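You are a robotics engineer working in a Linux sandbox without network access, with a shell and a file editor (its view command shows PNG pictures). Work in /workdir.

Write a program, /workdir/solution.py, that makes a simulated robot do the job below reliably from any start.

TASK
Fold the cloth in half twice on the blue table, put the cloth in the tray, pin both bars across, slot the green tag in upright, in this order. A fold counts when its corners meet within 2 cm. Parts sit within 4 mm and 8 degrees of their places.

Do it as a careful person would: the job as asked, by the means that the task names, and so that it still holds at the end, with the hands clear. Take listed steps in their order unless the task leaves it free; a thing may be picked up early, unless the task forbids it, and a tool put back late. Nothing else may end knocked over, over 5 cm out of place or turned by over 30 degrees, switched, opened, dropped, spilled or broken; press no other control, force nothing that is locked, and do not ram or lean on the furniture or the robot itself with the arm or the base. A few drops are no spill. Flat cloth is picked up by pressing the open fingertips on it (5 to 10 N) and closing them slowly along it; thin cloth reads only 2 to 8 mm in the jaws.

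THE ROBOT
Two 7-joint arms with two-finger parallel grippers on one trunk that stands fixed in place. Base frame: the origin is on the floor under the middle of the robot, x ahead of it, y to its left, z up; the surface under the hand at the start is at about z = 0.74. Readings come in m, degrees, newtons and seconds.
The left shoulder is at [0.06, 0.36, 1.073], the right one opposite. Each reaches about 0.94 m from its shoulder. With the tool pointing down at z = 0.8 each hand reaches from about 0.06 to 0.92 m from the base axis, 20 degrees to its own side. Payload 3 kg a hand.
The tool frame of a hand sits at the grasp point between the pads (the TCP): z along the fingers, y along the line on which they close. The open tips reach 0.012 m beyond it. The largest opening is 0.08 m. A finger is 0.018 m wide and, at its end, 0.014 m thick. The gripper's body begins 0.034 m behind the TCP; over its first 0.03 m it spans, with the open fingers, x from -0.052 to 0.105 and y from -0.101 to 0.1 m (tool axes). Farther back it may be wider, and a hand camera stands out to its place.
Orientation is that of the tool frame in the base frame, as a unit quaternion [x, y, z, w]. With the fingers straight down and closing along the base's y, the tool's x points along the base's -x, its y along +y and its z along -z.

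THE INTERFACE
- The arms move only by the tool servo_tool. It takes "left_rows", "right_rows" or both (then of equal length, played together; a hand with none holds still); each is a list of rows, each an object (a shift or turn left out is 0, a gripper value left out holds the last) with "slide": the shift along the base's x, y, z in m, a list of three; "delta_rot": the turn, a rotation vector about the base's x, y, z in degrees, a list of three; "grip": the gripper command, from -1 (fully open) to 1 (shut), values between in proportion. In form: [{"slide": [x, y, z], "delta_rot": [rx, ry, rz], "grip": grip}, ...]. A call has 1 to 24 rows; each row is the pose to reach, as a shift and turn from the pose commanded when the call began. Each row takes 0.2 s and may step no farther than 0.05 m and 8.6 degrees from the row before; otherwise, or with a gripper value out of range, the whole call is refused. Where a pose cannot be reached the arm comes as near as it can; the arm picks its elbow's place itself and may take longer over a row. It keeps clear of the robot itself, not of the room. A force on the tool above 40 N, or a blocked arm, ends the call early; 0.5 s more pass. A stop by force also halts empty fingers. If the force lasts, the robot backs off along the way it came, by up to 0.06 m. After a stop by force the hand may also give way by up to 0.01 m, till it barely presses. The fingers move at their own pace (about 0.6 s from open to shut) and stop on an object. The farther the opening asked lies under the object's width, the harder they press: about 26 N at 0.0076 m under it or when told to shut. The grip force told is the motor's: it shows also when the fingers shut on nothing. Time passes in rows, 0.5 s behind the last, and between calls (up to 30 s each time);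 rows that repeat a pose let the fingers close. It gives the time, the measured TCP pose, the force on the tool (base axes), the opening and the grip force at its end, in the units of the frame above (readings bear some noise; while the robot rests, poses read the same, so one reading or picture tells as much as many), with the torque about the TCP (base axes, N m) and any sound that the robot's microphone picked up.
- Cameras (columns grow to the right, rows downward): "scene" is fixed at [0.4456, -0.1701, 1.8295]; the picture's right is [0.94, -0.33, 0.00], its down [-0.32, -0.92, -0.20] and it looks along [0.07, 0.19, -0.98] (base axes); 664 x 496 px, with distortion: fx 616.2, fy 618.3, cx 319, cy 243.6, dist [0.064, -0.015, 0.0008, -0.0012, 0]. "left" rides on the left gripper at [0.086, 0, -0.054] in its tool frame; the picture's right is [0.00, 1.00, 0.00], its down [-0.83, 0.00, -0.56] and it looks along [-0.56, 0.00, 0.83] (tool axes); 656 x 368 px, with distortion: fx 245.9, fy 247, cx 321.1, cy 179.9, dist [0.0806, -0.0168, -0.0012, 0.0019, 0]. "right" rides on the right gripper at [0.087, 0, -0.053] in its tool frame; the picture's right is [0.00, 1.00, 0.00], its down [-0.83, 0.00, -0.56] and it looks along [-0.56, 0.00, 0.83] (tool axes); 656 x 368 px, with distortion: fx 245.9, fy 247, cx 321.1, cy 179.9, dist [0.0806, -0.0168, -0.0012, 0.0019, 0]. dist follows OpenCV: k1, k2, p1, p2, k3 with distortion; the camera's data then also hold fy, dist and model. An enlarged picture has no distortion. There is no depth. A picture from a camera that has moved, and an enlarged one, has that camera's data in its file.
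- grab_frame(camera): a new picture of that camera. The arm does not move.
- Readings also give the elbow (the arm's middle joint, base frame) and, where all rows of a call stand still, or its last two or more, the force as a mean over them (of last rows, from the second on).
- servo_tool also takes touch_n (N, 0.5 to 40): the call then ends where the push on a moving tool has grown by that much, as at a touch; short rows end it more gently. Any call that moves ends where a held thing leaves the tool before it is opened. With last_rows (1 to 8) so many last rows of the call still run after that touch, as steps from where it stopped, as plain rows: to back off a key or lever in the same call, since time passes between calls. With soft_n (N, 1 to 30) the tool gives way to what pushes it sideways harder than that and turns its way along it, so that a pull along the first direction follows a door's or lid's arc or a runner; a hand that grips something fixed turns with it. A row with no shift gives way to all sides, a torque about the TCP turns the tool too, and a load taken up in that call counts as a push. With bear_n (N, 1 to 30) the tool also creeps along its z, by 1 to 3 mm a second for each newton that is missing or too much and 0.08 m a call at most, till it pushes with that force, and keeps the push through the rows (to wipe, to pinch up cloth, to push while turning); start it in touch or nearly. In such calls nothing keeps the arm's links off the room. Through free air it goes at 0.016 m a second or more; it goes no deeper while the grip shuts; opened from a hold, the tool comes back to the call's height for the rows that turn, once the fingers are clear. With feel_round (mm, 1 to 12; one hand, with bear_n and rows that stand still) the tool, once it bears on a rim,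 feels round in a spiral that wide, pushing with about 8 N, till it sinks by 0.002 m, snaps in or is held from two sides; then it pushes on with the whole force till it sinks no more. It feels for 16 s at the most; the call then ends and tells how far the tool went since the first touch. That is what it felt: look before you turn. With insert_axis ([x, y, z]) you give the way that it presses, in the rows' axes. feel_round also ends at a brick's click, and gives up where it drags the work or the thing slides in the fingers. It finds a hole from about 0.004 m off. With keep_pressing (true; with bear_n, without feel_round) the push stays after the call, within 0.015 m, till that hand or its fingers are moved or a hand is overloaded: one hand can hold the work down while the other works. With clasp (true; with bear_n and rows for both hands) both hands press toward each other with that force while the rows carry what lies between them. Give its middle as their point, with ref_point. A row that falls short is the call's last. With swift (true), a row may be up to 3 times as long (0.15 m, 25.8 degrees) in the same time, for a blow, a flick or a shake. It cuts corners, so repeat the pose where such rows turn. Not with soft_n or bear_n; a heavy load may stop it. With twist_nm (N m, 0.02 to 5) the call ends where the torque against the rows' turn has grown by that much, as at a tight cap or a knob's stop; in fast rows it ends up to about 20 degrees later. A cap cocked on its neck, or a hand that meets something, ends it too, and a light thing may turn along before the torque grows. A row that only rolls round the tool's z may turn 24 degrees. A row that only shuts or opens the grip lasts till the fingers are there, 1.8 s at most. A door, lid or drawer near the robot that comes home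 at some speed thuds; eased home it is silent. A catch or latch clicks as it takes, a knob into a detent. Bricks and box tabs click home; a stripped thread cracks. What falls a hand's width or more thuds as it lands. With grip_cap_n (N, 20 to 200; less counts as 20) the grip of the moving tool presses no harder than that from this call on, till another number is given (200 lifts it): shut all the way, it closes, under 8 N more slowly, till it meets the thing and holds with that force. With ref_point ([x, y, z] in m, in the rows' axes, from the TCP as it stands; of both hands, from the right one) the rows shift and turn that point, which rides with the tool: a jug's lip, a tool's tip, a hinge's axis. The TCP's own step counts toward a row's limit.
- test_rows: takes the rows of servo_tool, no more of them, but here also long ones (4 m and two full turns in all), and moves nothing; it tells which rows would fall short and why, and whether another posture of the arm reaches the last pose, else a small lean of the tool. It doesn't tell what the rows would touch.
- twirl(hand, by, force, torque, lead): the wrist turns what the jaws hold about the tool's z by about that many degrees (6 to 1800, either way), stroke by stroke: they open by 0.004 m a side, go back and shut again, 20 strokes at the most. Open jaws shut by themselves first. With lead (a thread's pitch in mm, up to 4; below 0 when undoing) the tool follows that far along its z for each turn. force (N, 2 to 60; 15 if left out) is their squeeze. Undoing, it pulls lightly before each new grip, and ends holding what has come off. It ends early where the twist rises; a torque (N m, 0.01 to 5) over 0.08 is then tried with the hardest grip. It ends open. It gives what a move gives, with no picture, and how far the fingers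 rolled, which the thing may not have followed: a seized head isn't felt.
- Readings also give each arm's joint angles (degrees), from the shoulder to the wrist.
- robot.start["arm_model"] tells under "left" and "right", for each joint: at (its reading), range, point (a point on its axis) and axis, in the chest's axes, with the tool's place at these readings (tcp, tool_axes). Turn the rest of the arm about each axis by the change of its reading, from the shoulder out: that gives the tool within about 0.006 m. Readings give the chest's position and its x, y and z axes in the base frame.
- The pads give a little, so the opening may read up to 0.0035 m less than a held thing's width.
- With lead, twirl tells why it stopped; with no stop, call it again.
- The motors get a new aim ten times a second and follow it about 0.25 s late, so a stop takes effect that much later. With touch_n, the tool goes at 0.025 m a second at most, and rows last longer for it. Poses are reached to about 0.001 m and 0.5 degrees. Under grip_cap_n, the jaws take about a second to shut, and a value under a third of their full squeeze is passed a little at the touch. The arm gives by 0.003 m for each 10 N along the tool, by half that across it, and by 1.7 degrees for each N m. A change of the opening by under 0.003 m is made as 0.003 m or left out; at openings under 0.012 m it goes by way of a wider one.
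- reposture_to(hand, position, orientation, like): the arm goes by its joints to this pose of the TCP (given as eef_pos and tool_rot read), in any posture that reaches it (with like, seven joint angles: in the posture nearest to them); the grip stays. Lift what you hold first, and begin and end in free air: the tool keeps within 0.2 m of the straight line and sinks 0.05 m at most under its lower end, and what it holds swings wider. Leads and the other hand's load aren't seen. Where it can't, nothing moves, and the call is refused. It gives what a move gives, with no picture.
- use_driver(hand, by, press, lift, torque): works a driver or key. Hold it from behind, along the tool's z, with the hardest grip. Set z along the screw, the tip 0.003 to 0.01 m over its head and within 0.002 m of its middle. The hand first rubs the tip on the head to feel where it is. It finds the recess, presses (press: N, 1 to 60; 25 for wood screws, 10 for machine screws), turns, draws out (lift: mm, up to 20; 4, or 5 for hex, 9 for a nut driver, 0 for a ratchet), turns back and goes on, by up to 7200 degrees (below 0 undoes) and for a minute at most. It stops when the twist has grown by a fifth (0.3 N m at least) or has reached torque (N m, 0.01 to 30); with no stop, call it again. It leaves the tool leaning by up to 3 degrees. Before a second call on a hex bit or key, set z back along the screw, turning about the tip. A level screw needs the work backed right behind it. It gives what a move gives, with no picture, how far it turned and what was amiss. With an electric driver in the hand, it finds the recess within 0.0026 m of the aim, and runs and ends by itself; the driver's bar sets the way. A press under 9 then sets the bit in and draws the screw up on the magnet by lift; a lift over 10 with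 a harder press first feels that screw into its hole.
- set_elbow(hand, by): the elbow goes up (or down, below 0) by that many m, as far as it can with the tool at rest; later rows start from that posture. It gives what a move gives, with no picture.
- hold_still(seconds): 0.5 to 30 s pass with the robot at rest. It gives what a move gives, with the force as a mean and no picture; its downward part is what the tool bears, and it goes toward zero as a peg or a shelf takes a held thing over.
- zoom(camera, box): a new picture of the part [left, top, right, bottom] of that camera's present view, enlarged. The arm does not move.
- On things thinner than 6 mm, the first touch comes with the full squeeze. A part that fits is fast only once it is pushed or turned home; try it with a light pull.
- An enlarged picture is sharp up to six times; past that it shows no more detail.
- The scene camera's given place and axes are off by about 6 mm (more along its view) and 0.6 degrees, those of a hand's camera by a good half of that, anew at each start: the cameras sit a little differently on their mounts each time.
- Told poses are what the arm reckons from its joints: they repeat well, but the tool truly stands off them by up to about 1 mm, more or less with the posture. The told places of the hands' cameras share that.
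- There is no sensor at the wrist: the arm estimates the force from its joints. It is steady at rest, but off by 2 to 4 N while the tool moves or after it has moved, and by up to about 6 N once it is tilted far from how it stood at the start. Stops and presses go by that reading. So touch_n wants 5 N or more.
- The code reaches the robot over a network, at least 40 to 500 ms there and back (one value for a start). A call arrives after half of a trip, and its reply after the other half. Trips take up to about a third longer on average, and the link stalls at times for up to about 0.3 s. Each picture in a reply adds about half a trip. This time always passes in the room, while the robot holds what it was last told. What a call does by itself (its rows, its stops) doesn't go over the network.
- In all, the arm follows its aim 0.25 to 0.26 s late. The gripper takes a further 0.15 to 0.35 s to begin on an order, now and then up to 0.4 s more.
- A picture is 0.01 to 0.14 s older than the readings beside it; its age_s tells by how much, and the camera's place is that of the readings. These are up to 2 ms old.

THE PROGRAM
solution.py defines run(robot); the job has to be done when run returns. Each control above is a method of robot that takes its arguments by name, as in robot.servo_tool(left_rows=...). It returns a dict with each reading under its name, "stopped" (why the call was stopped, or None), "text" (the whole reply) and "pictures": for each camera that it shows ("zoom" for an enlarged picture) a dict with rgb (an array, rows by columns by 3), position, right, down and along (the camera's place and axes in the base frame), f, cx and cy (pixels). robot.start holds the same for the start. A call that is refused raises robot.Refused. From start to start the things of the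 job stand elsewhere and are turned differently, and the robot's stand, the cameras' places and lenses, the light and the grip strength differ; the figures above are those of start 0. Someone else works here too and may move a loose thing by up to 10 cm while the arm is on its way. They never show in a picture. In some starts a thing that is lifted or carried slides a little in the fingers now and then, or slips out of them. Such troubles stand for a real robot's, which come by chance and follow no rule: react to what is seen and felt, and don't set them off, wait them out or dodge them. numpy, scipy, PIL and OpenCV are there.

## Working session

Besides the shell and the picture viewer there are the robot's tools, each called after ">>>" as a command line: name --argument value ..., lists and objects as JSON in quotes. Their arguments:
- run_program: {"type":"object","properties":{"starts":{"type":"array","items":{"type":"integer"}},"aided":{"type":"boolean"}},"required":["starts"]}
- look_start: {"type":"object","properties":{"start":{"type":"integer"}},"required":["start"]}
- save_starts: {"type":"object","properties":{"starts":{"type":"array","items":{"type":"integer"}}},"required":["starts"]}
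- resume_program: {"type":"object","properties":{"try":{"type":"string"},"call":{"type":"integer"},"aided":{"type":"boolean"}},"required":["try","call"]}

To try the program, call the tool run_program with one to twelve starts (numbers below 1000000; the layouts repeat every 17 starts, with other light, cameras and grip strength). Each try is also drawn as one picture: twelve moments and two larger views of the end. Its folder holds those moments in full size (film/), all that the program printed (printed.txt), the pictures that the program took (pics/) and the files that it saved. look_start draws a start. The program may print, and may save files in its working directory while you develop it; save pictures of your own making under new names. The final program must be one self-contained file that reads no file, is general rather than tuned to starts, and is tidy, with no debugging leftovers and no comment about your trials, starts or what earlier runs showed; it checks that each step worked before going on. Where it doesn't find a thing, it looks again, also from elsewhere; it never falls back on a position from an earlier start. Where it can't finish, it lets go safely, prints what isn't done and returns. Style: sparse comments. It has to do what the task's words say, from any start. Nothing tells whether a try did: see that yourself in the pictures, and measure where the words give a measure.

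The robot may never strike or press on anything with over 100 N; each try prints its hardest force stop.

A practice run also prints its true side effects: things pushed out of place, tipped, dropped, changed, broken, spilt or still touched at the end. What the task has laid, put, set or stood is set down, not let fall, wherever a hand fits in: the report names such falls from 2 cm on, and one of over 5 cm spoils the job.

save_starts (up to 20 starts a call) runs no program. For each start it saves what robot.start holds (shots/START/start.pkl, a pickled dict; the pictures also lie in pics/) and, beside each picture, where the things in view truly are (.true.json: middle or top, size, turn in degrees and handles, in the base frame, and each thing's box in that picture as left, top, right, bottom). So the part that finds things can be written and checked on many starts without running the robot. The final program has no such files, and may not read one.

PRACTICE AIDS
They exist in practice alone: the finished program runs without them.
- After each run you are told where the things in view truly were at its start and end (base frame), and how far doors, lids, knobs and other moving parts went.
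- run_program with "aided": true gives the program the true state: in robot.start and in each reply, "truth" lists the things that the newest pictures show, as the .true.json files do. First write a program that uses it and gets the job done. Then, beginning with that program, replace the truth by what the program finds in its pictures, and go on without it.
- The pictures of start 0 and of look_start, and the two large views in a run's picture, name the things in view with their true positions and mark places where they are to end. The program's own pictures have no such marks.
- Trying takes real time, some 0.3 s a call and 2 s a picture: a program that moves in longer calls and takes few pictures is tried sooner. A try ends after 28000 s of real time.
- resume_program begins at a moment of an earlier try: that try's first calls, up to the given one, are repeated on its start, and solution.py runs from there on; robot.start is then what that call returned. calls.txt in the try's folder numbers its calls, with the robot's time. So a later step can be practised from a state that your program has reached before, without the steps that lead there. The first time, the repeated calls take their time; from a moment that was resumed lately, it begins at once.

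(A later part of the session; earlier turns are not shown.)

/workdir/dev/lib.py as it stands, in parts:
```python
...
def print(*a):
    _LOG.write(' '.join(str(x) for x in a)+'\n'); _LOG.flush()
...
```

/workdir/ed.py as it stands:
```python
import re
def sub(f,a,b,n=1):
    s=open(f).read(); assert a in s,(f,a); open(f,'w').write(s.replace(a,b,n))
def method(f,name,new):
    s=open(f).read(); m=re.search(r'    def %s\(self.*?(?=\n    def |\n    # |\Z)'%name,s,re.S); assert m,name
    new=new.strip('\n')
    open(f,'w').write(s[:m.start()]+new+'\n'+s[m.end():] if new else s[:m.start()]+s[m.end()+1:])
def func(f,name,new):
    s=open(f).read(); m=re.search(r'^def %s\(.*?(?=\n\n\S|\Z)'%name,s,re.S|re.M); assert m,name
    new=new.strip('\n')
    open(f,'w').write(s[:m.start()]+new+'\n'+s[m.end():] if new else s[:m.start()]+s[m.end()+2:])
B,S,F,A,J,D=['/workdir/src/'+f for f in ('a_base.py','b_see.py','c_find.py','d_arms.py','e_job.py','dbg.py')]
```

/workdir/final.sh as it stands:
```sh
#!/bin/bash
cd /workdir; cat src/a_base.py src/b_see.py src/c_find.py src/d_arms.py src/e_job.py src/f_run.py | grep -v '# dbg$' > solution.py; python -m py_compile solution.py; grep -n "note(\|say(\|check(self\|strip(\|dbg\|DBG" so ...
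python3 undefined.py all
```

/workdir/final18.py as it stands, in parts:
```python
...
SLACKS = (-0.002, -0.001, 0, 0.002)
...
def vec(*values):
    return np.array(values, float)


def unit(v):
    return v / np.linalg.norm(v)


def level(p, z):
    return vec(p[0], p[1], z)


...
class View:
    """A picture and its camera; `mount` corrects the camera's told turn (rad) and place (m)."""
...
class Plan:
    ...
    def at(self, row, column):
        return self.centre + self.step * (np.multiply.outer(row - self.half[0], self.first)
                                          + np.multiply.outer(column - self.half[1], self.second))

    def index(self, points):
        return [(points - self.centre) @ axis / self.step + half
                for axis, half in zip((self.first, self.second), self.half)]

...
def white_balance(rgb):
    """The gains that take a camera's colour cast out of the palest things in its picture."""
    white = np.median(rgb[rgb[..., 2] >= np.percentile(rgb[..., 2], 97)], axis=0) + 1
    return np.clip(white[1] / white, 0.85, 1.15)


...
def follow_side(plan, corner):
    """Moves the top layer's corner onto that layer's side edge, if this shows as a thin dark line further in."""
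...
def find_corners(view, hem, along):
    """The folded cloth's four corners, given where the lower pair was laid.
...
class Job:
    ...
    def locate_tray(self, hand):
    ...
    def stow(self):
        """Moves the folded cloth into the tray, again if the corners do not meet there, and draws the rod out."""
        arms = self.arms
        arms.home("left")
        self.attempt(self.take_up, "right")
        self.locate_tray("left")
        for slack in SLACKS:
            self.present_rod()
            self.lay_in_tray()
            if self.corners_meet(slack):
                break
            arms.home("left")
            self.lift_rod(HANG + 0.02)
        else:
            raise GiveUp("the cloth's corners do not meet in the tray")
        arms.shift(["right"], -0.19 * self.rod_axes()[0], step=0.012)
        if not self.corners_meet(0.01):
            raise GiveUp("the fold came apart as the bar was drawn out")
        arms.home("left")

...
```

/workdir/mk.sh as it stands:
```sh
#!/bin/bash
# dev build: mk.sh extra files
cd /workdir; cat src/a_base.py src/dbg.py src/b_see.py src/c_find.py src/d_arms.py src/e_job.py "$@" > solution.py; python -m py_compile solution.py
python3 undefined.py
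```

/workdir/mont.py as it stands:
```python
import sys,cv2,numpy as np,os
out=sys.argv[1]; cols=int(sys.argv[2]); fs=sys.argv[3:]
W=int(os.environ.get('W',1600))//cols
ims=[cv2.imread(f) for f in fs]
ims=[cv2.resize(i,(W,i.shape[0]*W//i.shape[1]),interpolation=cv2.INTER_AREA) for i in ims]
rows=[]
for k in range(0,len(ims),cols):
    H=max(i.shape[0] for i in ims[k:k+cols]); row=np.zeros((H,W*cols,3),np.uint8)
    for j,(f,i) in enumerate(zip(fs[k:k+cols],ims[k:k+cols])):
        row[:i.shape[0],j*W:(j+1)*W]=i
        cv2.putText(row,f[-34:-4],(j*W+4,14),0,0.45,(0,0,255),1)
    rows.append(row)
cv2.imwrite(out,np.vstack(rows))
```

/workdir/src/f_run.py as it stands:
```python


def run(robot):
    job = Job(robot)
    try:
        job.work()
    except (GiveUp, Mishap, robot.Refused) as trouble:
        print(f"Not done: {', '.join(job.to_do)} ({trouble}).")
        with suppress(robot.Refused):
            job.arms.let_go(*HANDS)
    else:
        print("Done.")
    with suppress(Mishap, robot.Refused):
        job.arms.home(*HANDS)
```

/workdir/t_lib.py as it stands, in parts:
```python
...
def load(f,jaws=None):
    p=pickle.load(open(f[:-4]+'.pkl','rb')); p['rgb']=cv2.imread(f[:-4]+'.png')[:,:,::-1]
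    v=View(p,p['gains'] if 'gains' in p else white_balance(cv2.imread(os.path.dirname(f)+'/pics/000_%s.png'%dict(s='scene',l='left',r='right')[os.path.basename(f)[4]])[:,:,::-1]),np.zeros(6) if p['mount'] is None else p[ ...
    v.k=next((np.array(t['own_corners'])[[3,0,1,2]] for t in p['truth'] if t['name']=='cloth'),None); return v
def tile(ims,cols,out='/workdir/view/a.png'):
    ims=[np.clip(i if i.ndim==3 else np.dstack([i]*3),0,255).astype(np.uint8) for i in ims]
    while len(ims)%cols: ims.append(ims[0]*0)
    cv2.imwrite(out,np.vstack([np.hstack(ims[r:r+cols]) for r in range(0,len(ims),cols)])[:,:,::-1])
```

```bash
cd /workdir && cat src/c_find.py; sed -n 1,60p src/a_base.py
```

```text
def cloth_cover(plan):
    """1 on the cloth, white and stripes alike, and 0 on the table."""
    blue, table = plan.rgb[..., 2], table_colour(plan)[2]
    white = np.percentile(blue[plan.seen], 97) if plan.seen.any() else 255
    cover = ramp(blue, 0.7 * table + 0.3 * white, 0.4 * table + 0.6 * white + 1)
    return cover * (contrast(plan.rgb, 2, 0) > -0.1)


def find_table(view):
    """The blue table's near right corner."""
    def shape(a, b):
        d = np.maximum(-a, -b) / 0.008
        return -d * np.exp(-d * d)

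    plan = Plan(view, vec(0.4, -0.33, TABLE), (0.3, 0.35), 0.003)
    place, _, score = plan.match(blueness(plan.rgb), shape, 0.2, [0])
    return place if score > 0.42 else None


def find_cloth(view, near, reach, width=CLOTH[0]):
    """The middle and the turn of the cloth, lying open or as a strip of that width."""
    plan = Plan(view, level(near, TABLE + 0.002), np.array(CLOTH) / 2 + reach + 0.03, 0.003)
    cover = plan.blur(cloth_cover(plan), 0.003)
    place, yaw, score = plan.match(cover, edge_shape((width, CLOTH[1]), 0.02), 0.26, range(-30, 31, 2))
    return (place, yaw) if score > 0.25 else None


def find_cloth_end(view, near, outward, width):
    """The middle of a short edge of the flat cloth; that of a strip may be rucked up on the fold's side."""
    plan = Plan(view, level(near, TABLE + 0.002), (0.07, width / 2 + 0.04), 0.0005, outward)
    cover = (plan.blur(cloth_cover(plan), 0.001) > 0.5).astype(np.uint8)
    labels = cv2.connectedComponents(cv2.morphologyEx(cover, cv2.MORPH_CLOSE, np.ones((21, 21))))[1]
    cover = (labels > 0) & (labels == labels[20, plan.half[1]])
    rows, columns = np.nonzero(cv2.morphologyEx(cover.astype(np.uint8), cv2.MORPH_OPEN, np.ones((13, 13))))
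    corners = []
    for side in (-1, 1):
        column = plan.half[1] + side * width / 2 / plan.step
        reach = rows + side * columns
        if not len(reach):
            return None
        tip = reach > reach.max() - 0.008 / plan.step
        corner = rows[tip].max(), side * (side * columns[tip]).max()
        if np.hypot(corner[0] - plan.half[0], corner[1] - column) > 0.05 / plan.step or not plan.seen[corner]:
            return None
        corners.append(plan.at(*corner))
    note("  end width", round(np.linalg.norm(corners[0] - corners[1]) * 1000))  # dbg
    lack = width - np.linalg.norm(corners[0] - corners[1])
    if abs(lack) < 0.015:
        return (corners[0] + corners[1]) / 2
    if width < CLOTH[0] and 0 < lack < 0.045:
        return max(corners, key=lambda corner: corner[0]) - np.copysign(width / 2, plan.second[0]) * plan.second
    return None


def find_leg_tip(view, near, along):
    """Where the outermost corner of a leg that hangs over the table appears, in the level plane through `near`."""
    plan = Plan(view, near, (0.07, 0.022), 0.0004, along)
    shade = cv2.blur(tint(plan, 2, 0), (1, 3))
    table = np.maximum(median_filter(shade, (1, 25)), np.percentile(shade, 70) - 0.15)
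    cloth = cv2.morphologyEx(((shade < table - 0.05) & plan.seen).astype(np.uint8), cv2.MORPH_CLOSE, np.ones((9, 7)))
    rows, columns = np.nonzero(patches(cloth, 300))
    if not len(rows) or rows.max() > len(shade) - 10:
        raise Mishap("the cloth is not seen hanging from the rod")
    return plan.at(rows.max() - 1, columns[rows > rows.max() - 0.008 / plan.step].mean())


def find_hem(view, near, along):
    """Both corners of a leg that has been laid down; each layer ends in a dark stripe with white beside it."""
    def band(image, first, last):
        return np.mean([np.roll(image, -k, 1) for k in range(first, last)], axis=0)

    plan = Plan(view, near, (0.045, 0.06), 0.0004, along, np.cross(along, Z))
    blue, light = tint(plan, 2, 1), np.log(plan.blur(plan.rgb[..., 0], 0.0004) + 4)
    darker = np.minimum(band(light, 3, 12), band(light, 14, 32)) - band(light, -9, -3)
    bluer = band(blue, -9, -3) - np.maximum(band(blue, 3, 32) + 0.1, np.median(blue[-20:]))
    hems = patches((darker > 0.3) & (bluer > 0.07) & plan.seen, 30)
    hems[:, -32:] = False
    top = np.nonzero(hems.any(1))[0].max(initial=0)
    hems[:, np.abs(np.arange(hems.shape[1]) - np.argmax(hems[max(top - 12, 0):].any(0)) + 10) > 45] = False
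    rows = np.nonzero(hems.any(1))[0][-70:]
    if len(rows) < 40:
        return None
    rise = np.gradient(light, axis=1)
    edge = median_filter([k + rise[row, k:k + 9].argmax() for row, k in zip(rows, hems[rows].argmax(1))], 5)
    edge, rows = np.interp(np.arange(rows[0], top + 1), rows, edge).astype(int), np.arange(rows[0], top + 1)
    # The upper layer's edge shows as a bright line across the stripe, or as a step in it.
    stripe = band(light, -9, -3)[rows, edge]
    marks = (stripe - median_filter(stripe, 15) + 0.1 * np.abs(np.gradient(edge)))[:-4]
    upper = marks.argmax() if marks.max() > 0.12 else len(rows) - 1
    note("  hem mark", round(marks.max(), 2))  # dbg
    return np.array([plan.at(rows[k], np.median(edge[max(k - 7, 0):max(k - 1, 1)]) - 13)
                     for k in (len(rows) - 1, upper)])


def follow_side(plan, corner):
    """Moves the top layer's corner onto that layer's side edge, if this shows as a thin dark line further in."""
    light = np.log(plan.blur(plan.rgb[..., 0], 0.0003) + 4)
    depth = np.minimum(np.roll(light, 4, 0), np.roll(light, -4, 0)) - light
    row, column = plan.index(corner)
    rows, ways = np.arange(8, int(row)), np.arange(8, 70)
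    lines = np.max([np.median(map_coordinates(depth, np.broadcast_arrays(rows[:, None] + slope * ways, column + ways),
                                              order=1), axis=1) for slope in np.linspace(-0.3, 0.3, 25)], axis=0)
    found = rows[lines > 0.05]
    return plan.at(found[0] + 4, column) if len(found) else corner


def find_corners(view, hem, along):
    """The folded cloth's four corners, given where the lower pair was laid.

    The top corner, white on white, is told by the first stripe that has no other one close behind it. A lower hem
    that sticks out shows as a blue margin; a lower corner that was hidden is taken to lie a little further on.
    """
    ahead = np.cross(along, Z)
    plan = Plan(view, hem[0] + 0.025 * ahead + 0.004 * Z, (0.04, 0.06), 0.0004, along, ahead)
    red, shade = plan.blur(plan.rgb[..., 0], 0.0005), tint(plan, 2, 0)
    bright = red > np.percentile(red, 85)
    overexposed = np.mean(view.picture["rgb"][..., 0] > 250) > 0.05
    least = np.median(red[bright]) * (0.9 if overexposed else 0.8)
    white = patches((red > least) & (shade < np.median(shade[bright]) + 0.07), 400)
    if not white.any():
        return None
    inside = cv2.morphologyEx(np.pad(white, 40).astype(np.uint8), cv2.MORPH_CLOSE, np.ones((1, 31)))[40:-40, 40:-40] > 0
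    stripes = patches(inside & (shade > np.median(shade[white]) + 0.2), 150)
    count, labels = cv2.connectedComponents(stripes.astype(np.uint8))
    ends = []
    for label in range(1, count):
        rows, columns = np.nonzero(labels == label)
        if rows.min() < 10:
            ends.append(plan.at(rows.max(), columns[rows > rows.max() - 25].mean()))
    ends.sort(key=lambda end: end @ ahead)
    tops = [end - 0.008 * ahead for end, following in zip(ends, ends[1:]) if (following - end) @ ahead > 0.0195]
    if not tops:
        return None
    rows, columns = np.nonzero(white)
    outermost = np.argmax(rows - columns)
    margin = patches(shade > np.median(shade[:, :20]) + 0.15, 150)[60:90]
    edge = plan.at(0, np.median((margin | white[60:90]).argmax(1)))
    if edge @ ahead < plan.at(0, np.median(white[60:90].argmax(1))) @ ahead - 0.002:
        note("  hem moved", round((edge @ ahead - min(hem @ ahead)) * 1000, 1))  # dbg
        hem = hem + np.clip(edge @ ahead - min(hem @ ahead), -0.012, 0.012) * ahead
    if np.linalg.norm(hem[0] - hem[1]) < 0.002:
        hem = hem[0] + 0.004 * ahead, hem[0] - 0.002 * along
    corners = np.array([*hem, plan.at(rows[outermost], columns[outermost]), follow_side(plan, tops[0])])[:, :2]
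    global DBG; DBG = plan, white, labels, corners  # dbg
    note("REL corners", ((corners - hem[0][:2]) * 1000).round().tolist())  # dbg
    return corners


def find_tray(view, near, reach):
    """The middle of the tray's rim and its turn: first by its grey outline, then by the rim's bright line."""
    def rim_line(a, b):
        return np.exp(-(outside(a, b, TRAY) / 0.002) ** 2) * ((np.abs(a) < 0.11) | (np.abs(b) < 0.085))

    def misfit(pose):
        points = place + vec(pose[0], pose[1], 0) + spin(Z, yaw + pose[2]).apply(rim * (1 + pose[3]))
        return 1 - map_coordinates(lines, plan.index(points), order=1)

    plan = Plan(view, level(near, RIM), np.array(TRAY) / 2 + reach + 0.02, 0.002)
    tint = contrast(plan.rgb, 2, 0) / max(contrast(table_colour(plan), 2, 0), 0.05)
    grey = (1 - ramp(tint, 0.35, 0.75)) * (1 - cloth_cover(plan))
    place, yaw, score = plan.match(grey - 0.5, edge_shape(TRAY, 0.008), 0.18, range(-36, 37, 2))
    if score < 0.14:
        return None
    s0 = score  # dbg
    plan = Plan(view, place, np.array(TRAY) / 2 + 0.02, 0.001, heading(yaw))
    light = np.log(plan.rgb[..., 0] + plan.rgb[..., 1] + 10)
    lines = np.clip(plan.blur(light, 0.001) - plan.blur(light, 0.003), -0.1, 0.1) * 10
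    place, yaw, score = plan.match(lines, rim_line, 0.145, np.arange(-2, 2.1, 0.5))
    if score < 0.25:
        return None
    t = np.linspace(-0.42, 0.42, 80)
    rim = np.concatenate([np.c_[a + 0 * t, b + 0 * t, 0 * t] for a, b in ((t, 0.5), (t, -0.5), (0.5, t), (-0.5, t))])
    rim *= (*TRAY, 0)
    pose = least_squares(misfit, np.zeros(4), x_scale=(0.001, 0.001, 0.5, 0.01)).x
    note("tray", round(s0, 2), round(score, 2), pose * (1000, 1000, 1, 100))  # dbg
    return place + vec(pose[0], pose[1], 0), yaw + pose[2]


def bar_cover(plan):
    """1 on a bar, also where glare bleaches it; broad pale things such as wood are left out."""
    warmth, green = contrast(plan.rgb, 1, 2), plan.rgb[..., 1]
    broad = cv2.morphologyEx(((warmth > 0.02) & (green > 140)).astype(np.uint8), cv2.MORPH_OPEN,
                             np.ones((int(0.04 / plan.step),) * 2))
    return np.maximum(yellowness(plan.rgb), ramp(warmth, 0.04, 0.1) * ramp(green, 190, 215) * (1 - broad))


def find_bars(view, near, reach, floor=TABLE):
    """The middles and headings of the bars that lie flat at that height."""
    def shape(a, b):
        d = outside(a, b, BAR)
        return (d < 0) - 0.5 * (np.abs(d - 0.01) < 0.006)

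    plan = Plan(view, level(near, floor + BAR_HEIGHT), (reach + 0.13,) * 2, 0.003)
    yellow, bars = bar_cover(plan), []
    for _ in range(2):
        place, yaw, score = plan.match(yellow, shape, 0.15, range(0, 180, 3))
        note("bar", round(score, 2))  # dbg
        if score < 0.33:
            break
        yellow[gap_to(plan.points, (place, yaw), BAR) < 0.002] = 0
        bars.append((place, yaw))
    return bars


def find_hole(view, near, axis=X, across=None):
    """The middle of a bar's hole, in the plane of its top face."""
    def shape(a, b):
        r = np.hypot(a, b)
        ring, disc = (r > 0.0055) & (r < 0.009), r < 0.0045
        return ring / ring.sum() - disc / disc.sum()

    plan = Plan(view, near, (0.026, 0.02), 0.00025, axis, across)
    light = plan.rgb[..., 1] / max(np.percentile(plan.rgb[..., 1] * bar_cover(plan), 85), 60)
    warmth = contrast(plan.rgb, 1, 2)
    face = ramp(light, 0.65, 0.9) * ramp(warmth / np.clip(np.percentile(warmth, 80), 0.06, 0.25), 0.4, 0.8)
    place, _, score = plan.match(face, shape, 0.009, [0])
    note("  hole score", round(score, 2))  # dbg
    return place if score > 0.27 else None


def refine_bar(view, middle, course):
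    """A bar's middle and heading by its two holes."""
    first, second = (find_hole(view, middle + end * HOLE * heading(course), heading(course)) for end in (-1, 1))
    if first is None or second is None or abs(np.linalg.norm(second - first) - 2 * HOLE) > 0.007:
        return None
    return (first + second) / 2, bearing(second - first)


def find_rod(view, near, course):
    """The middle and heading of a bar of which only the near end shows from under the cloth."""
    def shape(a, b):
        d = np.maximum(-a, np.abs(b) - BAR[1] / 2) / 0.006
        return -d * np.exp(-d * d) * (a < 0.07)

    plan = Plan(view, near - 0.1 * heading(course), (0.15, 0.13), 0.0015, heading(course))
    end, course, score = plan.match(bar_cover(plan), shape, 0.075, range(-30, 31))
    note("  rod score", round(score, 2))  # dbg
    hole = find_hole(view, end + 0.012 * heading(course), heading(course)) if score > 0.25 else None
    return None if hole is None else (hole + HOLE * heading(course), course)


def find_sag(view, tip, ahead):
    """How far the lower edge of a rod's end face, seen from the front, lies under the given place."""
    plan = Plan(view, tip - 0.025 * Z, (0.045, 0.018), 0.0005, -Z, ahead)
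    paint = (contrast(plan.rgb, 1, 2) > 0.45) & (np.abs(contrast(plan.rgb, 0, 1) - 0.12) < 0.17) & plan.seen
    rows = np.nonzero(paint.sum(1) > 0.008 / plan.step)[0]
    if len(rows) < 5:
        raise Mishap("the rod's tip is not to be seen")
    return (tip - plan.at(rows.max(), 0))[2]


def is_pinned(view, middle, course):
    """Whether both ends of a bar lie on the rim at this place, judged by its far top edge in a slanted view."""
    plan = Plan(view, level(middle, RIM + BAR_HEIGHT), (0.04, 0.15), 0.0005, heading(course - 90))
    yellow = patches((bar_cover(plan) > 0.5) & plan.seen, 2000)
    rows, columns = np.nonzero(yellow)
    if not len(rows):
        return False
    across, along = (rows - plan.half[0]) * plan.step, (columns - plan.half[1]) * plan.step
    edges = [across[np.abs(along - end * 0.09) < 0.008].max(initial=-1) - BAR[1] / 2 - 0.002 for end in (-1, 1)]
    note("REL pinned", np.round(np.array([*edges, along.min() + BAR[0] / 2, along.max() - BAR[0] / 2]) * 1000, 1))  # dbg
    return np.abs([*edges, (along.min() + along.max()) / 2]).max() < 0.005


def find_green(view, near, reach, step=0.002):
    """The outline of the largest green patch, in the level plane through `near`."""
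    plan = Plan(view, near, (reach + 0.04,) * 2, step)
    green = ((plan.blur(greenness(plan.rgb), step) > 0.5) & plan.seen).astype(np.uint8)
    outlines = cv2.findContours(green, cv2.RETR_EXTERNAL, cv2.CHAIN_APPROX_NONE)[0]
    hull = max((cv2.convexHull(outline) for outline in outlines), key=cv2.contourArea, default=None)
    if hull is None or cv2.contourArea(hull) * step ** 2 < 1e-4:
        return None
    return plan.at(*hull[:, 0, ::-1].T)


def find_tag(view, near):
    """The middle and heading of the upright green tag's top edge, seen slantwise from one face."""
    ring = find_green(view, level(near, TAG_TOP), 0.04, 0.0004)
    if ring is None:
        return None
    away, sides = unit(level(ring.mean(0) - view.eye, 0)), []
    for a, b in permutations(ring, 2):
        beyond = np.cross(Z, unit(b - a))
        if abs(np.linalg.norm(b - a) - TAG[0]) < 0.005 and beyond @ away > 0.3 and ((ring - a) @ beyond).max() < 0.002:
            sides.append((np.linalg.norm(b - a), (a + b) / 2 - 0.001 * beyond, bearing(b - a)))
    return max(sides, key=lambda side: side[0])[1:] if sides else None


def find_fallen_tag(view, near):
    """The middle of the green tag if it lies flat, and the heading of its top end, where the lettering is."""
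    ring = find_green(view, level(near, TABLE + TAG_THICKNESS), 0.1, 0.001)
    if ring is None:
        return None
    centre, size, turn = cv2.minAreaRect(ring[:, :2].astype(np.float32))
    note("  fallen size", np.round(np.array(size) * 1000))  # dbg
    if np.abs(np.sort(size) - TAG).max() > 0.008:
        return None
    middle, course = level(centre, ring[0, 2]), turn + 90 * (size[1] > size[0])
    red = Plan(view, middle, (0.03, 0.02), 0.0005, heading(course)).rgb[..., 0]
    return middle, wrap(course + 180 * (red[:60].mean() > red[60:].mean()))
"""Fold a cloth twice, lay it in the tray, pin both bars across it and slot the green tag in.

The second fold is made over one of the bars, which then carries the cloth to the tray.
"""
import re
from contextlib import suppress
from itertools import permutations, product

import cv2
import numpy as np
from scipy.ndimage import map_coordinates, median_filter
from scipy.optimize import least_squares
from scipy.spatial.transform import Rotation

X, Y, Z = np.eye(3)
HANDS = ("left", "right")
SIDE = {"left": 1, "right": -1}
SHOULDER = {"left": np.array([0.06, 0.36, 1.073]), "right": np.array([0.06, -0.36, 1.073])}
CAMERA = np.array([0.086, 0, -0.054])
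CAMERA_AXES = np.array([[0, 1, 0], [-0.83, 0, -0.56], [-0.56, 0, 0.83]])
FINGER_ROW = 228
STRETCH = 0.705

TABLE = 0.74
CLOTH = (0.26, 0.36)
BAR = (0.25, 0.022)
BAR_HEIGHT = 0.016
HOLE = 0.113
BAR_GRIP = TABLE + 0.0155
BAR_PITCH = -6
ROD_GRIP = 0.085
ON_ROD = np.array([0.047, -0.025, 0])
ROD_PLACE = (0.052, 0.233, TABLE + BAR_HEIGHT)
SPAN = 0.16
EDGE = 0.195
LEGS = 0.338
FRONT_LEG = 0.1955
HEM_CREEP = 0.004
HANG = 0.995
MEET = 0.02
SLACKS = (-0.002, -0.001, 0, 0.002)
TRAY = (0.257, 0.207)
RIM = TABLE + 0.035
PINS = (-0.05, 0.05)
POCKET = -0.135
TAG = (0.05, 0.07)
TAG_THICKNESS = 0.004
TAG_TOP = TABLE + 0.075
TAG_GRIP = TAG_TOP - 0.012


class GiveUp(Exception):
    """The job cannot be finished."""


class Mishap(Exception):
    """A move did not go as planned; the step may be tried again."""


def vec(*values):
```

```bash
cd /workdir && for s in 171 172 173 174 175 176 177 178 179 180; do echo "== $s"; ls runs/132_start$s | head -20 | tr '\n' ' '; ls runs/132_start$s/pics/*.png | wc -l; cat runs/132_start$s/printed.txt | tail -3; done; cat src/b_see.py
```

```text
== 171
calls.txt film film.png pics printed.txt solution.py 49
Done.
== 172
calls.txt film film.png pics printed.txt solution.py 54
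Done.
== 173
calls.txt film film.png pics printed.txt solution.py 62
Done.
== 174
calls.txt film film.png pics printed.txt solution.py 64
Not done: slot the green tag (the green tag is not to be seen).
== 175
calls.txt film film.png pics printed.txt solution.py 60
Done.
== 176
calls.txt film film.png pics printed.txt solution.py 55
Done.
== 177
calls.txt film film.png pics printed.txt solution.py 49
Done.
== 178
calls.txt film film.png pics printed.txt solution.py 51
Done.
== 179
calls.txt film film.png pics printed.txt solution.py 57
Done.
== 180
calls.txt film film.png pics printed.txt solution.py 61
Done.


class View:
    """A picture and its camera; `mount` corrects the camera's told turn (rad) and place (m)."""

    def __init__(self, picture, gains, mount=np.zeros(6), jaws=np.inf):
        self.picture, self.rgb, self.jaws = picture, (picture["rgb"] * gains).astype(np.float32), jaws
        self.remount(mount)

    def remount(self, mount):
        told = np.array([self.picture[k] for k in ("right", "down", "along")], float)
        self.axes = Rotation.from_rotvec(mount[:3]).as_matrix() @ told
        self.eye = np.array(self.picture["position"], float) + mount[3:] @ told

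    def project(self, points):
        c = self.picture
        k1, k2, p1, p2, k3 = c.get("dist", np.zeros(5))
        q = (points - self.eye) @ self.axes.T
        x, y = np.clip(np.moveaxis(q[..., :2] / np.maximum(q[..., 2:], 1e-6), -1, 0), -1.6, 1.6)
        r = x * x + y * y
        gain = 1 + r * (k1 + r * (k2 + r * k3))
        return (c["cx"] + c["f"] * (x * gain + 2 * p1 * x * y + p2 * (r + 2 * x * x)),
                c["cy"] + c.get("fy", c["f"]) * (y * gain + 2 * p2 * x * y + p1 * (r + 2 * y * y)))

    def shows(self, points):
        u, v = self.project(points)
        clear = (v < FINGER_ROW) | (np.abs(u - self.picture["cx"]) < 1170 * (self.jaws - 0.02))
        return clear & (u > 1) & (v > 1) & (u < self.rgb.shape[1] - 2) & (v < self.rgb.shape[0] - 2)


class Plan:
    """A view redrawn to scale on a plane: rows run along `first`, columns along `second`."""

    def __init__(self, view, centre, reach, step, first=X, second=None):
        self.centre, self.step, self.first = centre, step, first
        self.second = np.cross(Z, first) if second is None else second
        self.half = np.round(np.array(reach) / step).astype(int)
        self.points = self.at(*np.indices(2 * self.half + 1))
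        u, v = (a.astype(np.float32) for a in view.project(self.points))
        self.rgb = np.maximum(cv2.remap(view.rgb, u, v, cv2.INTER_CUBIC, borderMode=cv2.BORDER_REPLICATE), 1)
        self.seen = view.shows(self.points)

    def at(self, row, column):
        return self.centre + self.step * (np.multiply.outer(row - self.half[0], self.first)
                                          + np.multiply.outer(column - self.half[1], self.second))

    def index(self, points):
        return [(points - self.centre) @ axis / self.step + half
                for axis, half in zip((self.first, self.second), self.half)]

    def blur(self, image, sigma):
        return cv2.GaussianBlur(image.astype(np.float32), (0, 0), sigma / self.step)

    def match(self, image, shape, reach, turns):
        """The best place and turn of a template shape(along, across), and its score."""
        span = np.arange(-int(reach / self.step), int(reach / self.step) + 1) * self.step
        a, b = np.meshgrid(span, span, indexing="ij")
        image = (image * self.seen).astype(np.float32)
        best = None
        for turn in turns:
            c, s, _ = heading(turn)
            kernel = shape(c * a + s * b, c * b - s * a).astype(np.float32)
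            score = cv2.filter2D(image, -1, kernel / np.abs(kernel).sum(), borderType=cv2.BORDER_CONSTANT)
            if best is None or score.max() > best[2]:
                best = (self.at(*np.unravel_index(score.argmax(), score.shape)),
                        bearing(self.first) + turn, float(score.max()))
        return best


def white_balance(rgb):
    """The gains that take a camera's colour cast out of the palest things in its picture."""
    white = np.median(rgb[rgb[..., 2] >= np.percentile(rgb[..., 2], 97)], axis=0) + 1
    return np.clip(white[1] / white, 0.85, 1.15)


def ramp(x, low, high):
    return np.clip((x - low) / (high - low), 0, 1)


def contrast(rgb, first, second):
    return (rgb[..., first] - rgb[..., second]) / (rgb[..., first] + rgb[..., second] + 8)


def blueness(rgb):
    return ramp(contrast(rgb, 2, 0), -0.02, 0.06) * ramp(rgb[..., 2], 45, 70)


def yellowness(rgb):
    return ramp(contrast(rgb, 1, 2), 0.2, 0.32) * (np.abs(contrast(rgb, 0, 1) - 0.07) < 0.12)


def greenness(rgb):
    return ramp(np.minimum(contrast(rgb, 1, 0), contrast(rgb, 1, 2)), 0.05, 0.15)


def tint(plan, first, second):
    rgb = plan.blur(plan.rgb, 0.0004) + 4
    return np.log(rgb[..., first] / rgb[..., second])


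def patches(mask, least):
    """The mask without its specks of fewer pixels."""
    _, labels, stats, _ = cv2.connectedComponentsWithStats(mask.astype(np.uint8))
    return (labels > 0) & (stats[labels, cv2.CC_STAT_AREA] >= least)


def table_colour(plan):
    blue = plan.seen & (contrast(plan.rgb, 2, 0) > 0.07)
    return np.median(plan.rgb[blue if blue.any() else ...].reshape(-1, 3), axis=0)


def edge_shape(size, width):
    def shape(a, b):
        d = outside(a, b, size) / width
        return -d * np.exp(-d * d)
    return shape


def find_mount(views, middle, yaw):
    """The camera correction under which all views of the flat cloth agree, if there is one."""
    def mismatch(mount):
        samples = []
        for view, plan, layer, (eye, axes) in zip(views, plans, layers, told):
            view.remount(mount)
            rays = (points - view.eye) @ view.axes.T @ axes
            hits = eye + rays * (middle[2] - eye[2]) / rays[:, 2:]
            samples.append(map_coordinates(layer, plan.index(hits), order=1, mode="nearest"))
        return np.concatenate([(samples[i] - samples[j])[shown[i] & shown[j]]
                               for i in range(len(views)) for j in range(i)])

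    middle, half = level(middle, TABLE + 0.002), np.array(CLOTH) / 2
    told = [(view.eye, view.axes) for view in views]
    plans = [Plan(view, middle, half + 0.05, 0.001, heading(yaw)) for view in views]
    lights = [np.log(plan.rgb[..., 0] + plan.rgb[..., 2] + 10) for plan in plans]
    grid = (slice(35, -35, 3),) * 2
    points = plans[0].points[grid].reshape(-1, 3)
    shown = [(plan.blur(plan.seen, 0.008) > 0.97)[grid].ravel() for plan in plans]
    usual = np.repeat([0.006, 0.003], 3)
    for mount in np.r_[np.zeros((1, 6)), 2 * np.diag(usual), -2 * np.diag(usual)]:
        for sigma, doubt in ((0.006, 4), (0.002, 1)):
            layers = [plan.blur(light, sigma) - plan.blur(light, 2.5 * sigma) for plan, light in zip(plans, lights)]
            layers = [layer / layer[grid].ravel()[seen].std() for layer, seen in zip(layers, shown)]
            mount = least_squares(lambda m: np.r_[mismatch(m), doubt * m / usual], mount, x_scale=usual,
                                  loss="soft_l1", f_scale=0.5, max_nfev=12).x
        if np.std(mismatch(mount)) < 0.45:
            note("mismatch", np.std(mismatch(mount)))  # dbg
            return mount
    return None
```

```bash
cd /workdir && ls -t *.py | head -20; grep -l find_corners *.py | head -20; sed -n 280,305p runs/132_start174/calls.txt | cut -c1-220; for s in 173 180; do ls runs/132_start$s/pics/*.png | sed 's/.*\///' | tr '\n' ' '; echo; done; grep -l "^HEM\| HEM " runs/1[23]*/printed.txt | wc -l
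```

```text
final18.py
solution.py
e1.py
t_p.py
t_fit.py
fallback_final17.py
t_g2.py
t_he.py
t_aim.py
t_c3.py
t_c2.py
t_dr.py
t_pm.py
t_b2.py
t_pinch.py
fallback_116.py
t_gr.py
t_take.py
t_cor.py
t_drag.py
fallback_116.py
fallback_final17.py
final18.py
solution.py
t_c2.py
t_c3.py
t_g2.py
t_gap.py
t_he.py
000_left.png 000_right.png 000_scene.png 005_scene.png 008_left.png 010_left.png 014_left.png 019_right.png 022_right.png 025_right.png 028_left.png 029_right.png 049_right.png 055_right.png 070_right.png 073_left.png 074_right.png 092_right.png 094_left.png 095_right.png 111_right.png 122_left.png 124_zoom.png 127_zoom.png 131_zoom.png 135_zoom.png 145_zoom.png 157_left.png 159_zoom.png 162_zoom.png 166_zoom.png 170_zoom.png 180_zoom.png 192_left.png 194_zoom.png 198_zoom.png 201_zoom.png 205_zoom.png 215_zoom.png 223_left.png 228_left.png 231_zoom.png 234_zoom.png 237_zoom.png 240_left.png 244_zoom.png 252_zoom.png 256_zoom.png 269_right.png 275_right.png 279_left.png 283_right.png 291_right.png 293_right.png 303_right.png 308_right.png 312_left.png 316_right.png 325_right.png 329_left.png 332_left.png 346_left.png 
000_left.png 000_right.png 000_scene.png 003_scene.png 006_left.png 008_left.png 012_left.png 017_right.png 020_right.png 023_right.png 026_left.png 027_right.png 047_right.png 053_right.png 061_right.png 067_right.png 076_right.png 078_right.png 084_right.png 097_right.png 099_left.png 100_right.png 118_right.png 120_left.png 121_right.png 138_right.png 148_left.png 150_zoom.png 153_zoom.png 157_zoom.png 161_zoom.png 171_zoom.png 179_left.png 184_left.png 186_zoom.png 190_zoom.png 193_zoom.png 196_left.png 200_zoom.png 208_zoom.png 213_zoom.png 226_right.png 231_right.png 237_right.png 242_right.png 246_left.png 251_right.png 258_right.png 260_right.png 262_right.png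 264_right.png 267_right.png 277_right.png 280_right.png 285_right.png 289_left.png 294_right.png 301_right.png 305_left.png 308_left.png 323_left.png 
0
```

```bash
cd /workdir && f=$(grep -l find_corners *.py | grep -v "final\|solution" | xargs ls -t | head -1); echo $f; cat $f
```

```text
t_g2.py
exec(open('t_lib.py').read())
import re
ims=[]; E=[]
for d in sorted(sum([glob.glob('runs/%s*'%a) for a in sys.argv[1:]],[])):
  hem=None;last=None
  if not os.path.exists(d+'/log.txt'): continue
  for l in open(d+'/log.txt'):
    m=re.search(r'HEM (.*)',l)
    if m: hem=np.array(eval(m[1]))
    m=re.search(r'REL (TABLE|free) .* p(\d+)',l)
    if not m or hem is None: continue
    f='%s/%03d_lz.png'%(d,int(m[2]))
    if not os.path.exists(f): continue
    v=load(f); r,q=v.p['poses']['right']; along=heading(yaw_of(q)); ahead=np.cross(along,Z); k=v.k
    if k is None or (last is not None and np.allclose(last,hem)): continue
    last=hem
    if find_corners(v,hem,along) is None: print("none",f); continue
    plan,white,labels,c=DBG
    t=np.linalg.norm(k[:,None]-k,axis=2).max(); g=np.linalg.norm(c[:,None]-c,axis=2).max(); E.append((g*1000,t*1000))
    if abs(t-g)<0.0042: continue
    im=np.ascontiguousarray(np.clip(plan.rgb,0,255).astype(np.uint8)[::-1]); H=len(im)-1
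    im=cv2.resize(im[40:190,30:200],None,fx=1.7,fy=1.7)
    P=lambda p:(int((plan.index(p)[1]-30)*1.7),int((H-plan.index(p)[0]-40)*1.7))
    for p,n in zip(k,('BO','BI','FI','FO')): cv2.circle(im,P(p),2,(0,255,0),-1); cv2.putText(im,n,P(p),0,0.35,(0,160,0))
    for p in c: cv2.circle(im,P(vec(*p,0)),5,(255,0,0),1)
    cv2.putText(im,'%s e%.0f t%.0f'%(d[5:].replace('_start',' '),g*1000,t*1000),(2,14),0,0.5,(255,255,0)); ims.append(im)
tile(ims[:20],5); E=np.array(E); print(len(E),(E[:,0]-E[:,1]).mean(),(E[:,0]-E[:,1]).std(),'silent',((E[:,0]<19)&(E[:,1]>19.5)).sum(),'false',((E[:,0]>19)&(E[:,1]<18)).sum())
```

```bash
cd /workdir && head -12 t_lib.py; (time python3 t_g2.py 12 130 11) 2>&1 | tail -5
PYTHONPATH=. python3 - <<'E'
from ed import *
sub(F,"""    outermost = np.argmax(rows - columns)
""","""    outermost = [np.argmax(weight * rows - columns) for weight in (1, 0.45)]
""")
sub(F,"""    corners = np.array([*hem, plan.at(rows[outermost], columns[outermost]), follow_side(plan, tops[0])])[:, :2]
""","""    top = follow_side(plan, tops[0])
    below = max(plan.at(rows[outermost], columns[outermost]), key=lambda corner: np.linalg.norm(corner - top))
    corners = np.array([*hem, below, top])[:, :2]
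""")
E
./mk.sh src/f_run.py; python3 t_g2.py 12 130 11 2>&1 | tail -3; ./final.sh >/dev/null; wc -l runs/132_start174/calls.txt; tail -62 runs/132_start174/calls.txt | cut -c1-150 | head -48; cat runs/132_start173/pics/252_zoom.json | head -c 900
```

```text
import os,pickle,sys,glob
src="".join(open('/workdir/src/'+f).read() for f in ('a_base.py','b_see.py','c_find.py'))
def note(*a): pass
exec(src)
np.set_printoptions(precision=1,suppress=True,linewidth=200)
def load(f,jaws=None):
    p=pickle.load(open(f[:-4]+'.pkl','rb')); p['rgb']=cv2.imread(f[:-4]+'.png')[:,:,::-1]
    v=View(p,p['gains'] if 'gains' in p else white_balance(cv2.imread(os.path.dirname(f)+'/pics/000_%s.png'%dict(s='scene',l='left',r='right')[os.path.basename(f)[4]])[:,:,::-1]),np.zeros(6) if p['mount'] is None else p['mount'],np.inf if jaws is None else jaws); v.p=p
    v.k=next((np.array(t['own_corners'])[[3,0,1,2]] for t in p['truth'] if t['name']=='cloth'),None); return v
def tile(ims,cols,out='/workdir/view/a.png'):
    ims=[np.clip(i if i.ndim==3 else np.dstack([i]*3),0,255).astype(np.uint8) for i in ims]
    while len(ims)%cols: ims.append(ims[0]*0)
48 -1.2365739304890824 2.943011444401215 silent 8 false 0

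real	0m2.489s
user	0m2.273s
sys	0m0.175s
undefined: {}
unknown attrs: set()
48 -1.2365739304890824 2.943011444401215 silent 8 false 0
279 runs/132_start174/calls.txt
218 416.2 s grab_frame
219 420.2 s servo_tool
220 420.5 s grab_frame
221 424.5 s servo_tool
222 426.2 s servo_tool
223 428.0 s servo_tool
224 429.4 s servo_tool
225 429.8 s grab_frame
226 431.8 s servo_tool
227 435.1 s servo_tool
228 438.6 s servo_tool
229 438.9 s grab_frame
230 442.6 s servo_tool
231 443.7 s servo_tool
232 446.7 s servo_tool
233 447.0 s grab_frame
234 448.4 s servo_tool
235 449.6 s servo_tool
236 453.0 s servo_tool
237 454.6 s servo_tool
238 456.4 s servo_tool
239 459.8 s servo_tool
240 460.2 s grab_frame
241 466.2 s servo_tool
242 469.5 s reposture_to
243 472.9 s servo_tool
244 473.3 s grab_frame
245 477.5 s servo_tool
246 477.8 s grab_frame
247 481.2 s servo_tool
248 484.6 s servo_tool
249 486.1 s servo_tool
250 488.5 s servo_tool
251 491.4 s servo_tool
252 493.2 s servo_tool
253 494.8 s servo_tool
254 495.9 s servo_tool
255 497.1 s servo_tool
256 498.3 s servo_tool
257 501.5 s servo_tool
258 504.9 s servo_tool
259 505.3 s grab_frame
260 509.4 s servo_tool
261 509.7 s grab_frame
262 511.7 s servo_tool
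263 512.1 s grab_frame
264 514.4 s servo_tool
265 514.7 s grab_frame
{"position": [0.5522, 0.4006, 0.9261], "right": [1.0, -0.0067, -0.0026], "down": [-0.0041, -0.8267, 0.5627], "along": [-0.0059, -0.5627, -0.8267], "f": 666.7, "cx": 331.6, "cy": 294.3, "age_s": 0.046}
```

```bash
cd /workdir && p=runs/132_start174/pics; ls $p/*.png | sed 's/.*\///' | tail -14 | tr '\n' ' '; W=1400 python3 mont.py view/b.png 3 $(ls $p/*.png | tail -10 | head -6)
```

```text
270_left.png 274_right.png 282_right.png 287_left.png 289_left.png 303_left.png 305_left.png 307_left.png 309_left.png 311_left.png 313_left.png 315_left.png 317_left.png 320_left.png 
```

View /workdir/view/b.png

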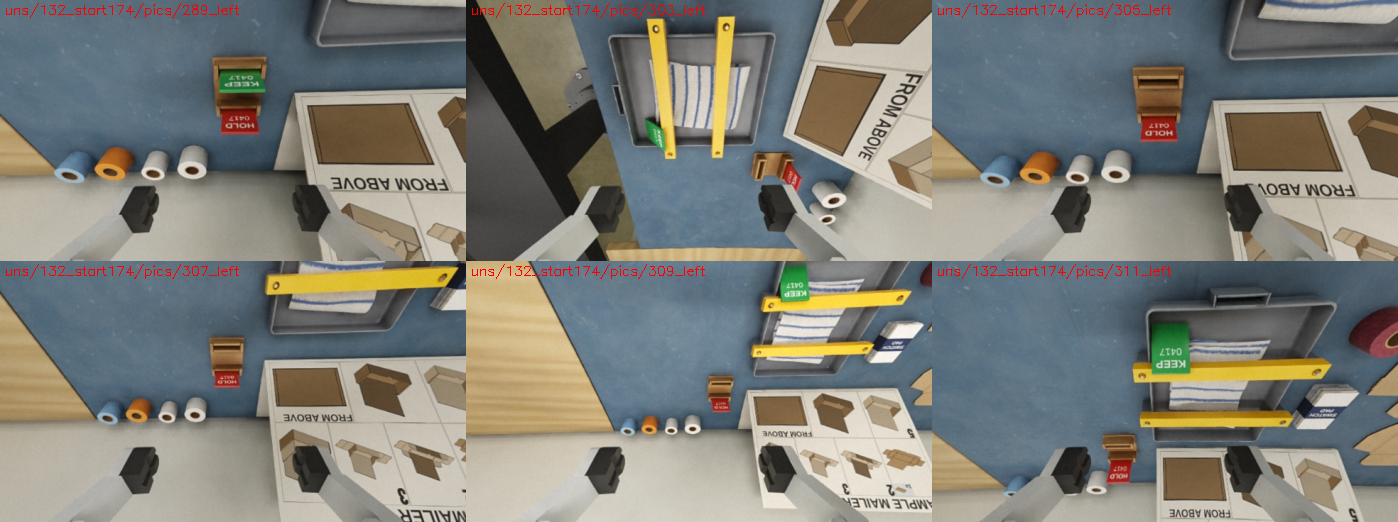

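```bash
cd /workdir && cat > t_fin.py <<'E'
exec(open('t_lib.py').read())
import json
ims=[]
for d in sorted(glob.glob('runs/132_start*')):
  g=white_balance(cv2.imread(d+'/pics/000_left.png')[:,:,::-1])
  out=[]
  for f in sorted(glob.glob(d+'/pics/*_zoom.png')):
    p=json.load(open(f[:-4]+'.json'))
    if abs(p['position'][2]-0.926)>0.035 or abs(p['along'][2]+0.827)>0.03: continue
    p['rgb']=cv2.imread(f)[:,:,::-1]; v=View(p,g)
    a=np.array(p['along']); along=unit(level(-a,0)); ahead=np.cross(along,Z)
    eye=np.array(p['position']); t=eye+a*0.2
    if t[2]>0.775: continue
    z=0.741 if t[1]<0.12 else 0.745
    t=eye+a*(z-eye[2])/a[2]
    out.append((f,v,t-0.015*ahead,along))
  for f,v,h,along in out[-2:-1]:
    c=find_corners(v,np.array([h,h]),along)
    if c is None: print(f,None); continue
    plan,white,labels,c=DBG
    im=np.ascontiguousarray(np.clip(plan.rgb,0,255).astype(np.uint8)[::-1]); H=len(im)-1
    for q in c: cv2.circle(im,(int(plan.index(vec(*q,0))[1]),int(H-plan.index(vec(*q,0))[0])),4,(255,0,0),1)
    cv2.putText(im,'%s %s top %.0f'%(d[-3:],f[-12:-9],np.linalg.norm(c[2]-c[3])*1000),(2,14),0,0.5,(255,255,0)); ims.append(im)
tile(ims,4)
E
python3 t_fin.py
```

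```text
(no output)
```

View /workdir/view/a.png

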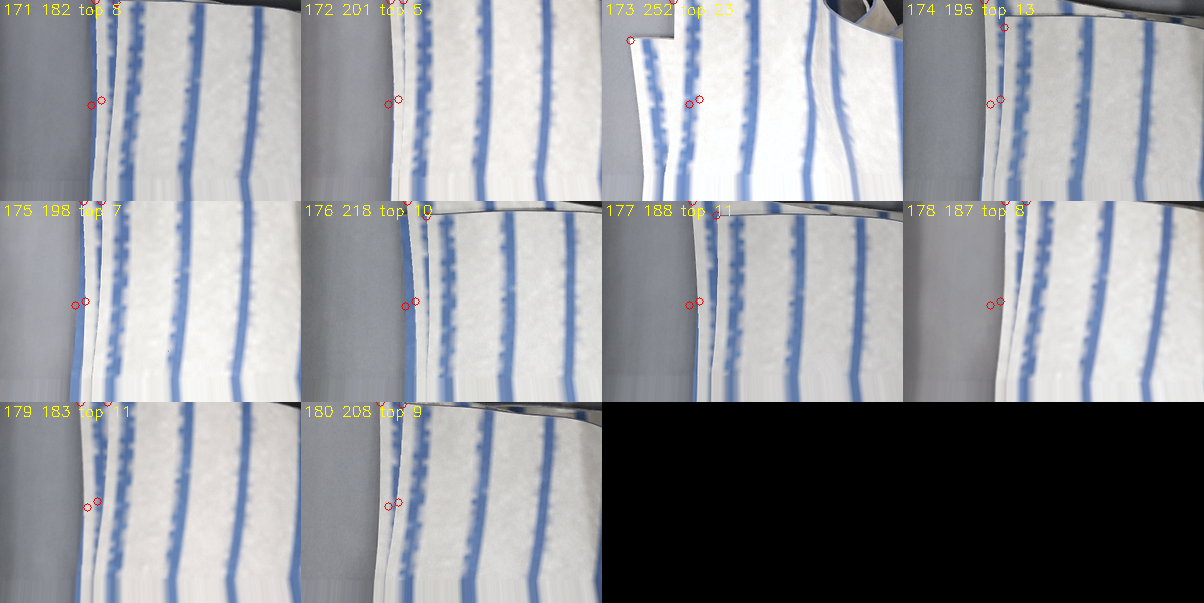

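```bash
cd /workdir && PYTHONPATH=. python3 - <<'E'
from ed import *
sub(B,"SLACKS = (-0.002, -0.001, 0, 0.002)\n","SLACKS = (-0.002, -0.001, 0, 0.002)\nTRAY_SLACKS = (-0.004, -0.003, -0.001, 0.002)\nTRAY_AIM = (0.002, -0.004)\n")
sub(J,"""        self.locate_tray("left")
        for slack in SLACKS:
""","""        self.locate_tray("left")
        self.aim += TRAY_AIM
        for slack in TRAY_SLACKS:
""")
E
./final.sh; awk 'length>120' solution.py | wc -l; diff final18.py solution.py; python3 -c "import solution" && cp solution.py final19.py && cp -r src src_bak19
```

```text
1131:    def clear_strip(self):
1251:    def lift_strip(self):
undefined: {}
unknown attrs: set()
unused: ['run'] []
0
41a42,43
> TRAY_SLACKS = (-0.004, -0.003, -0.001, 0.002)
> TRAY_AIM = (0.002, -0.004)
429c431
<     outermost = np.argmax(rows - columns)
---
>     outermost = [np.argmax(weight * rows - columns) for weight in (1, 0.45)]
436c438,440
<     corners = np.array([*hem, plan.at(rows[outermost], columns[outermost]), follow_side(plan, tops[0])])[:, :2]
---
>     top = follow_side(plan, tops[0])
>     below = max(plan.at(rows[outermost], columns[outermost]), key=lambda corner: np.linalg.norm(corner - top))
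>     corners = np.array([*hem, below, top])[:, :2]
1384c1388,1389
<         for slack in SLACKS:
---
>         self.aim += TRAY_AIM
>         for slack in TRAY_SLACKS:
```

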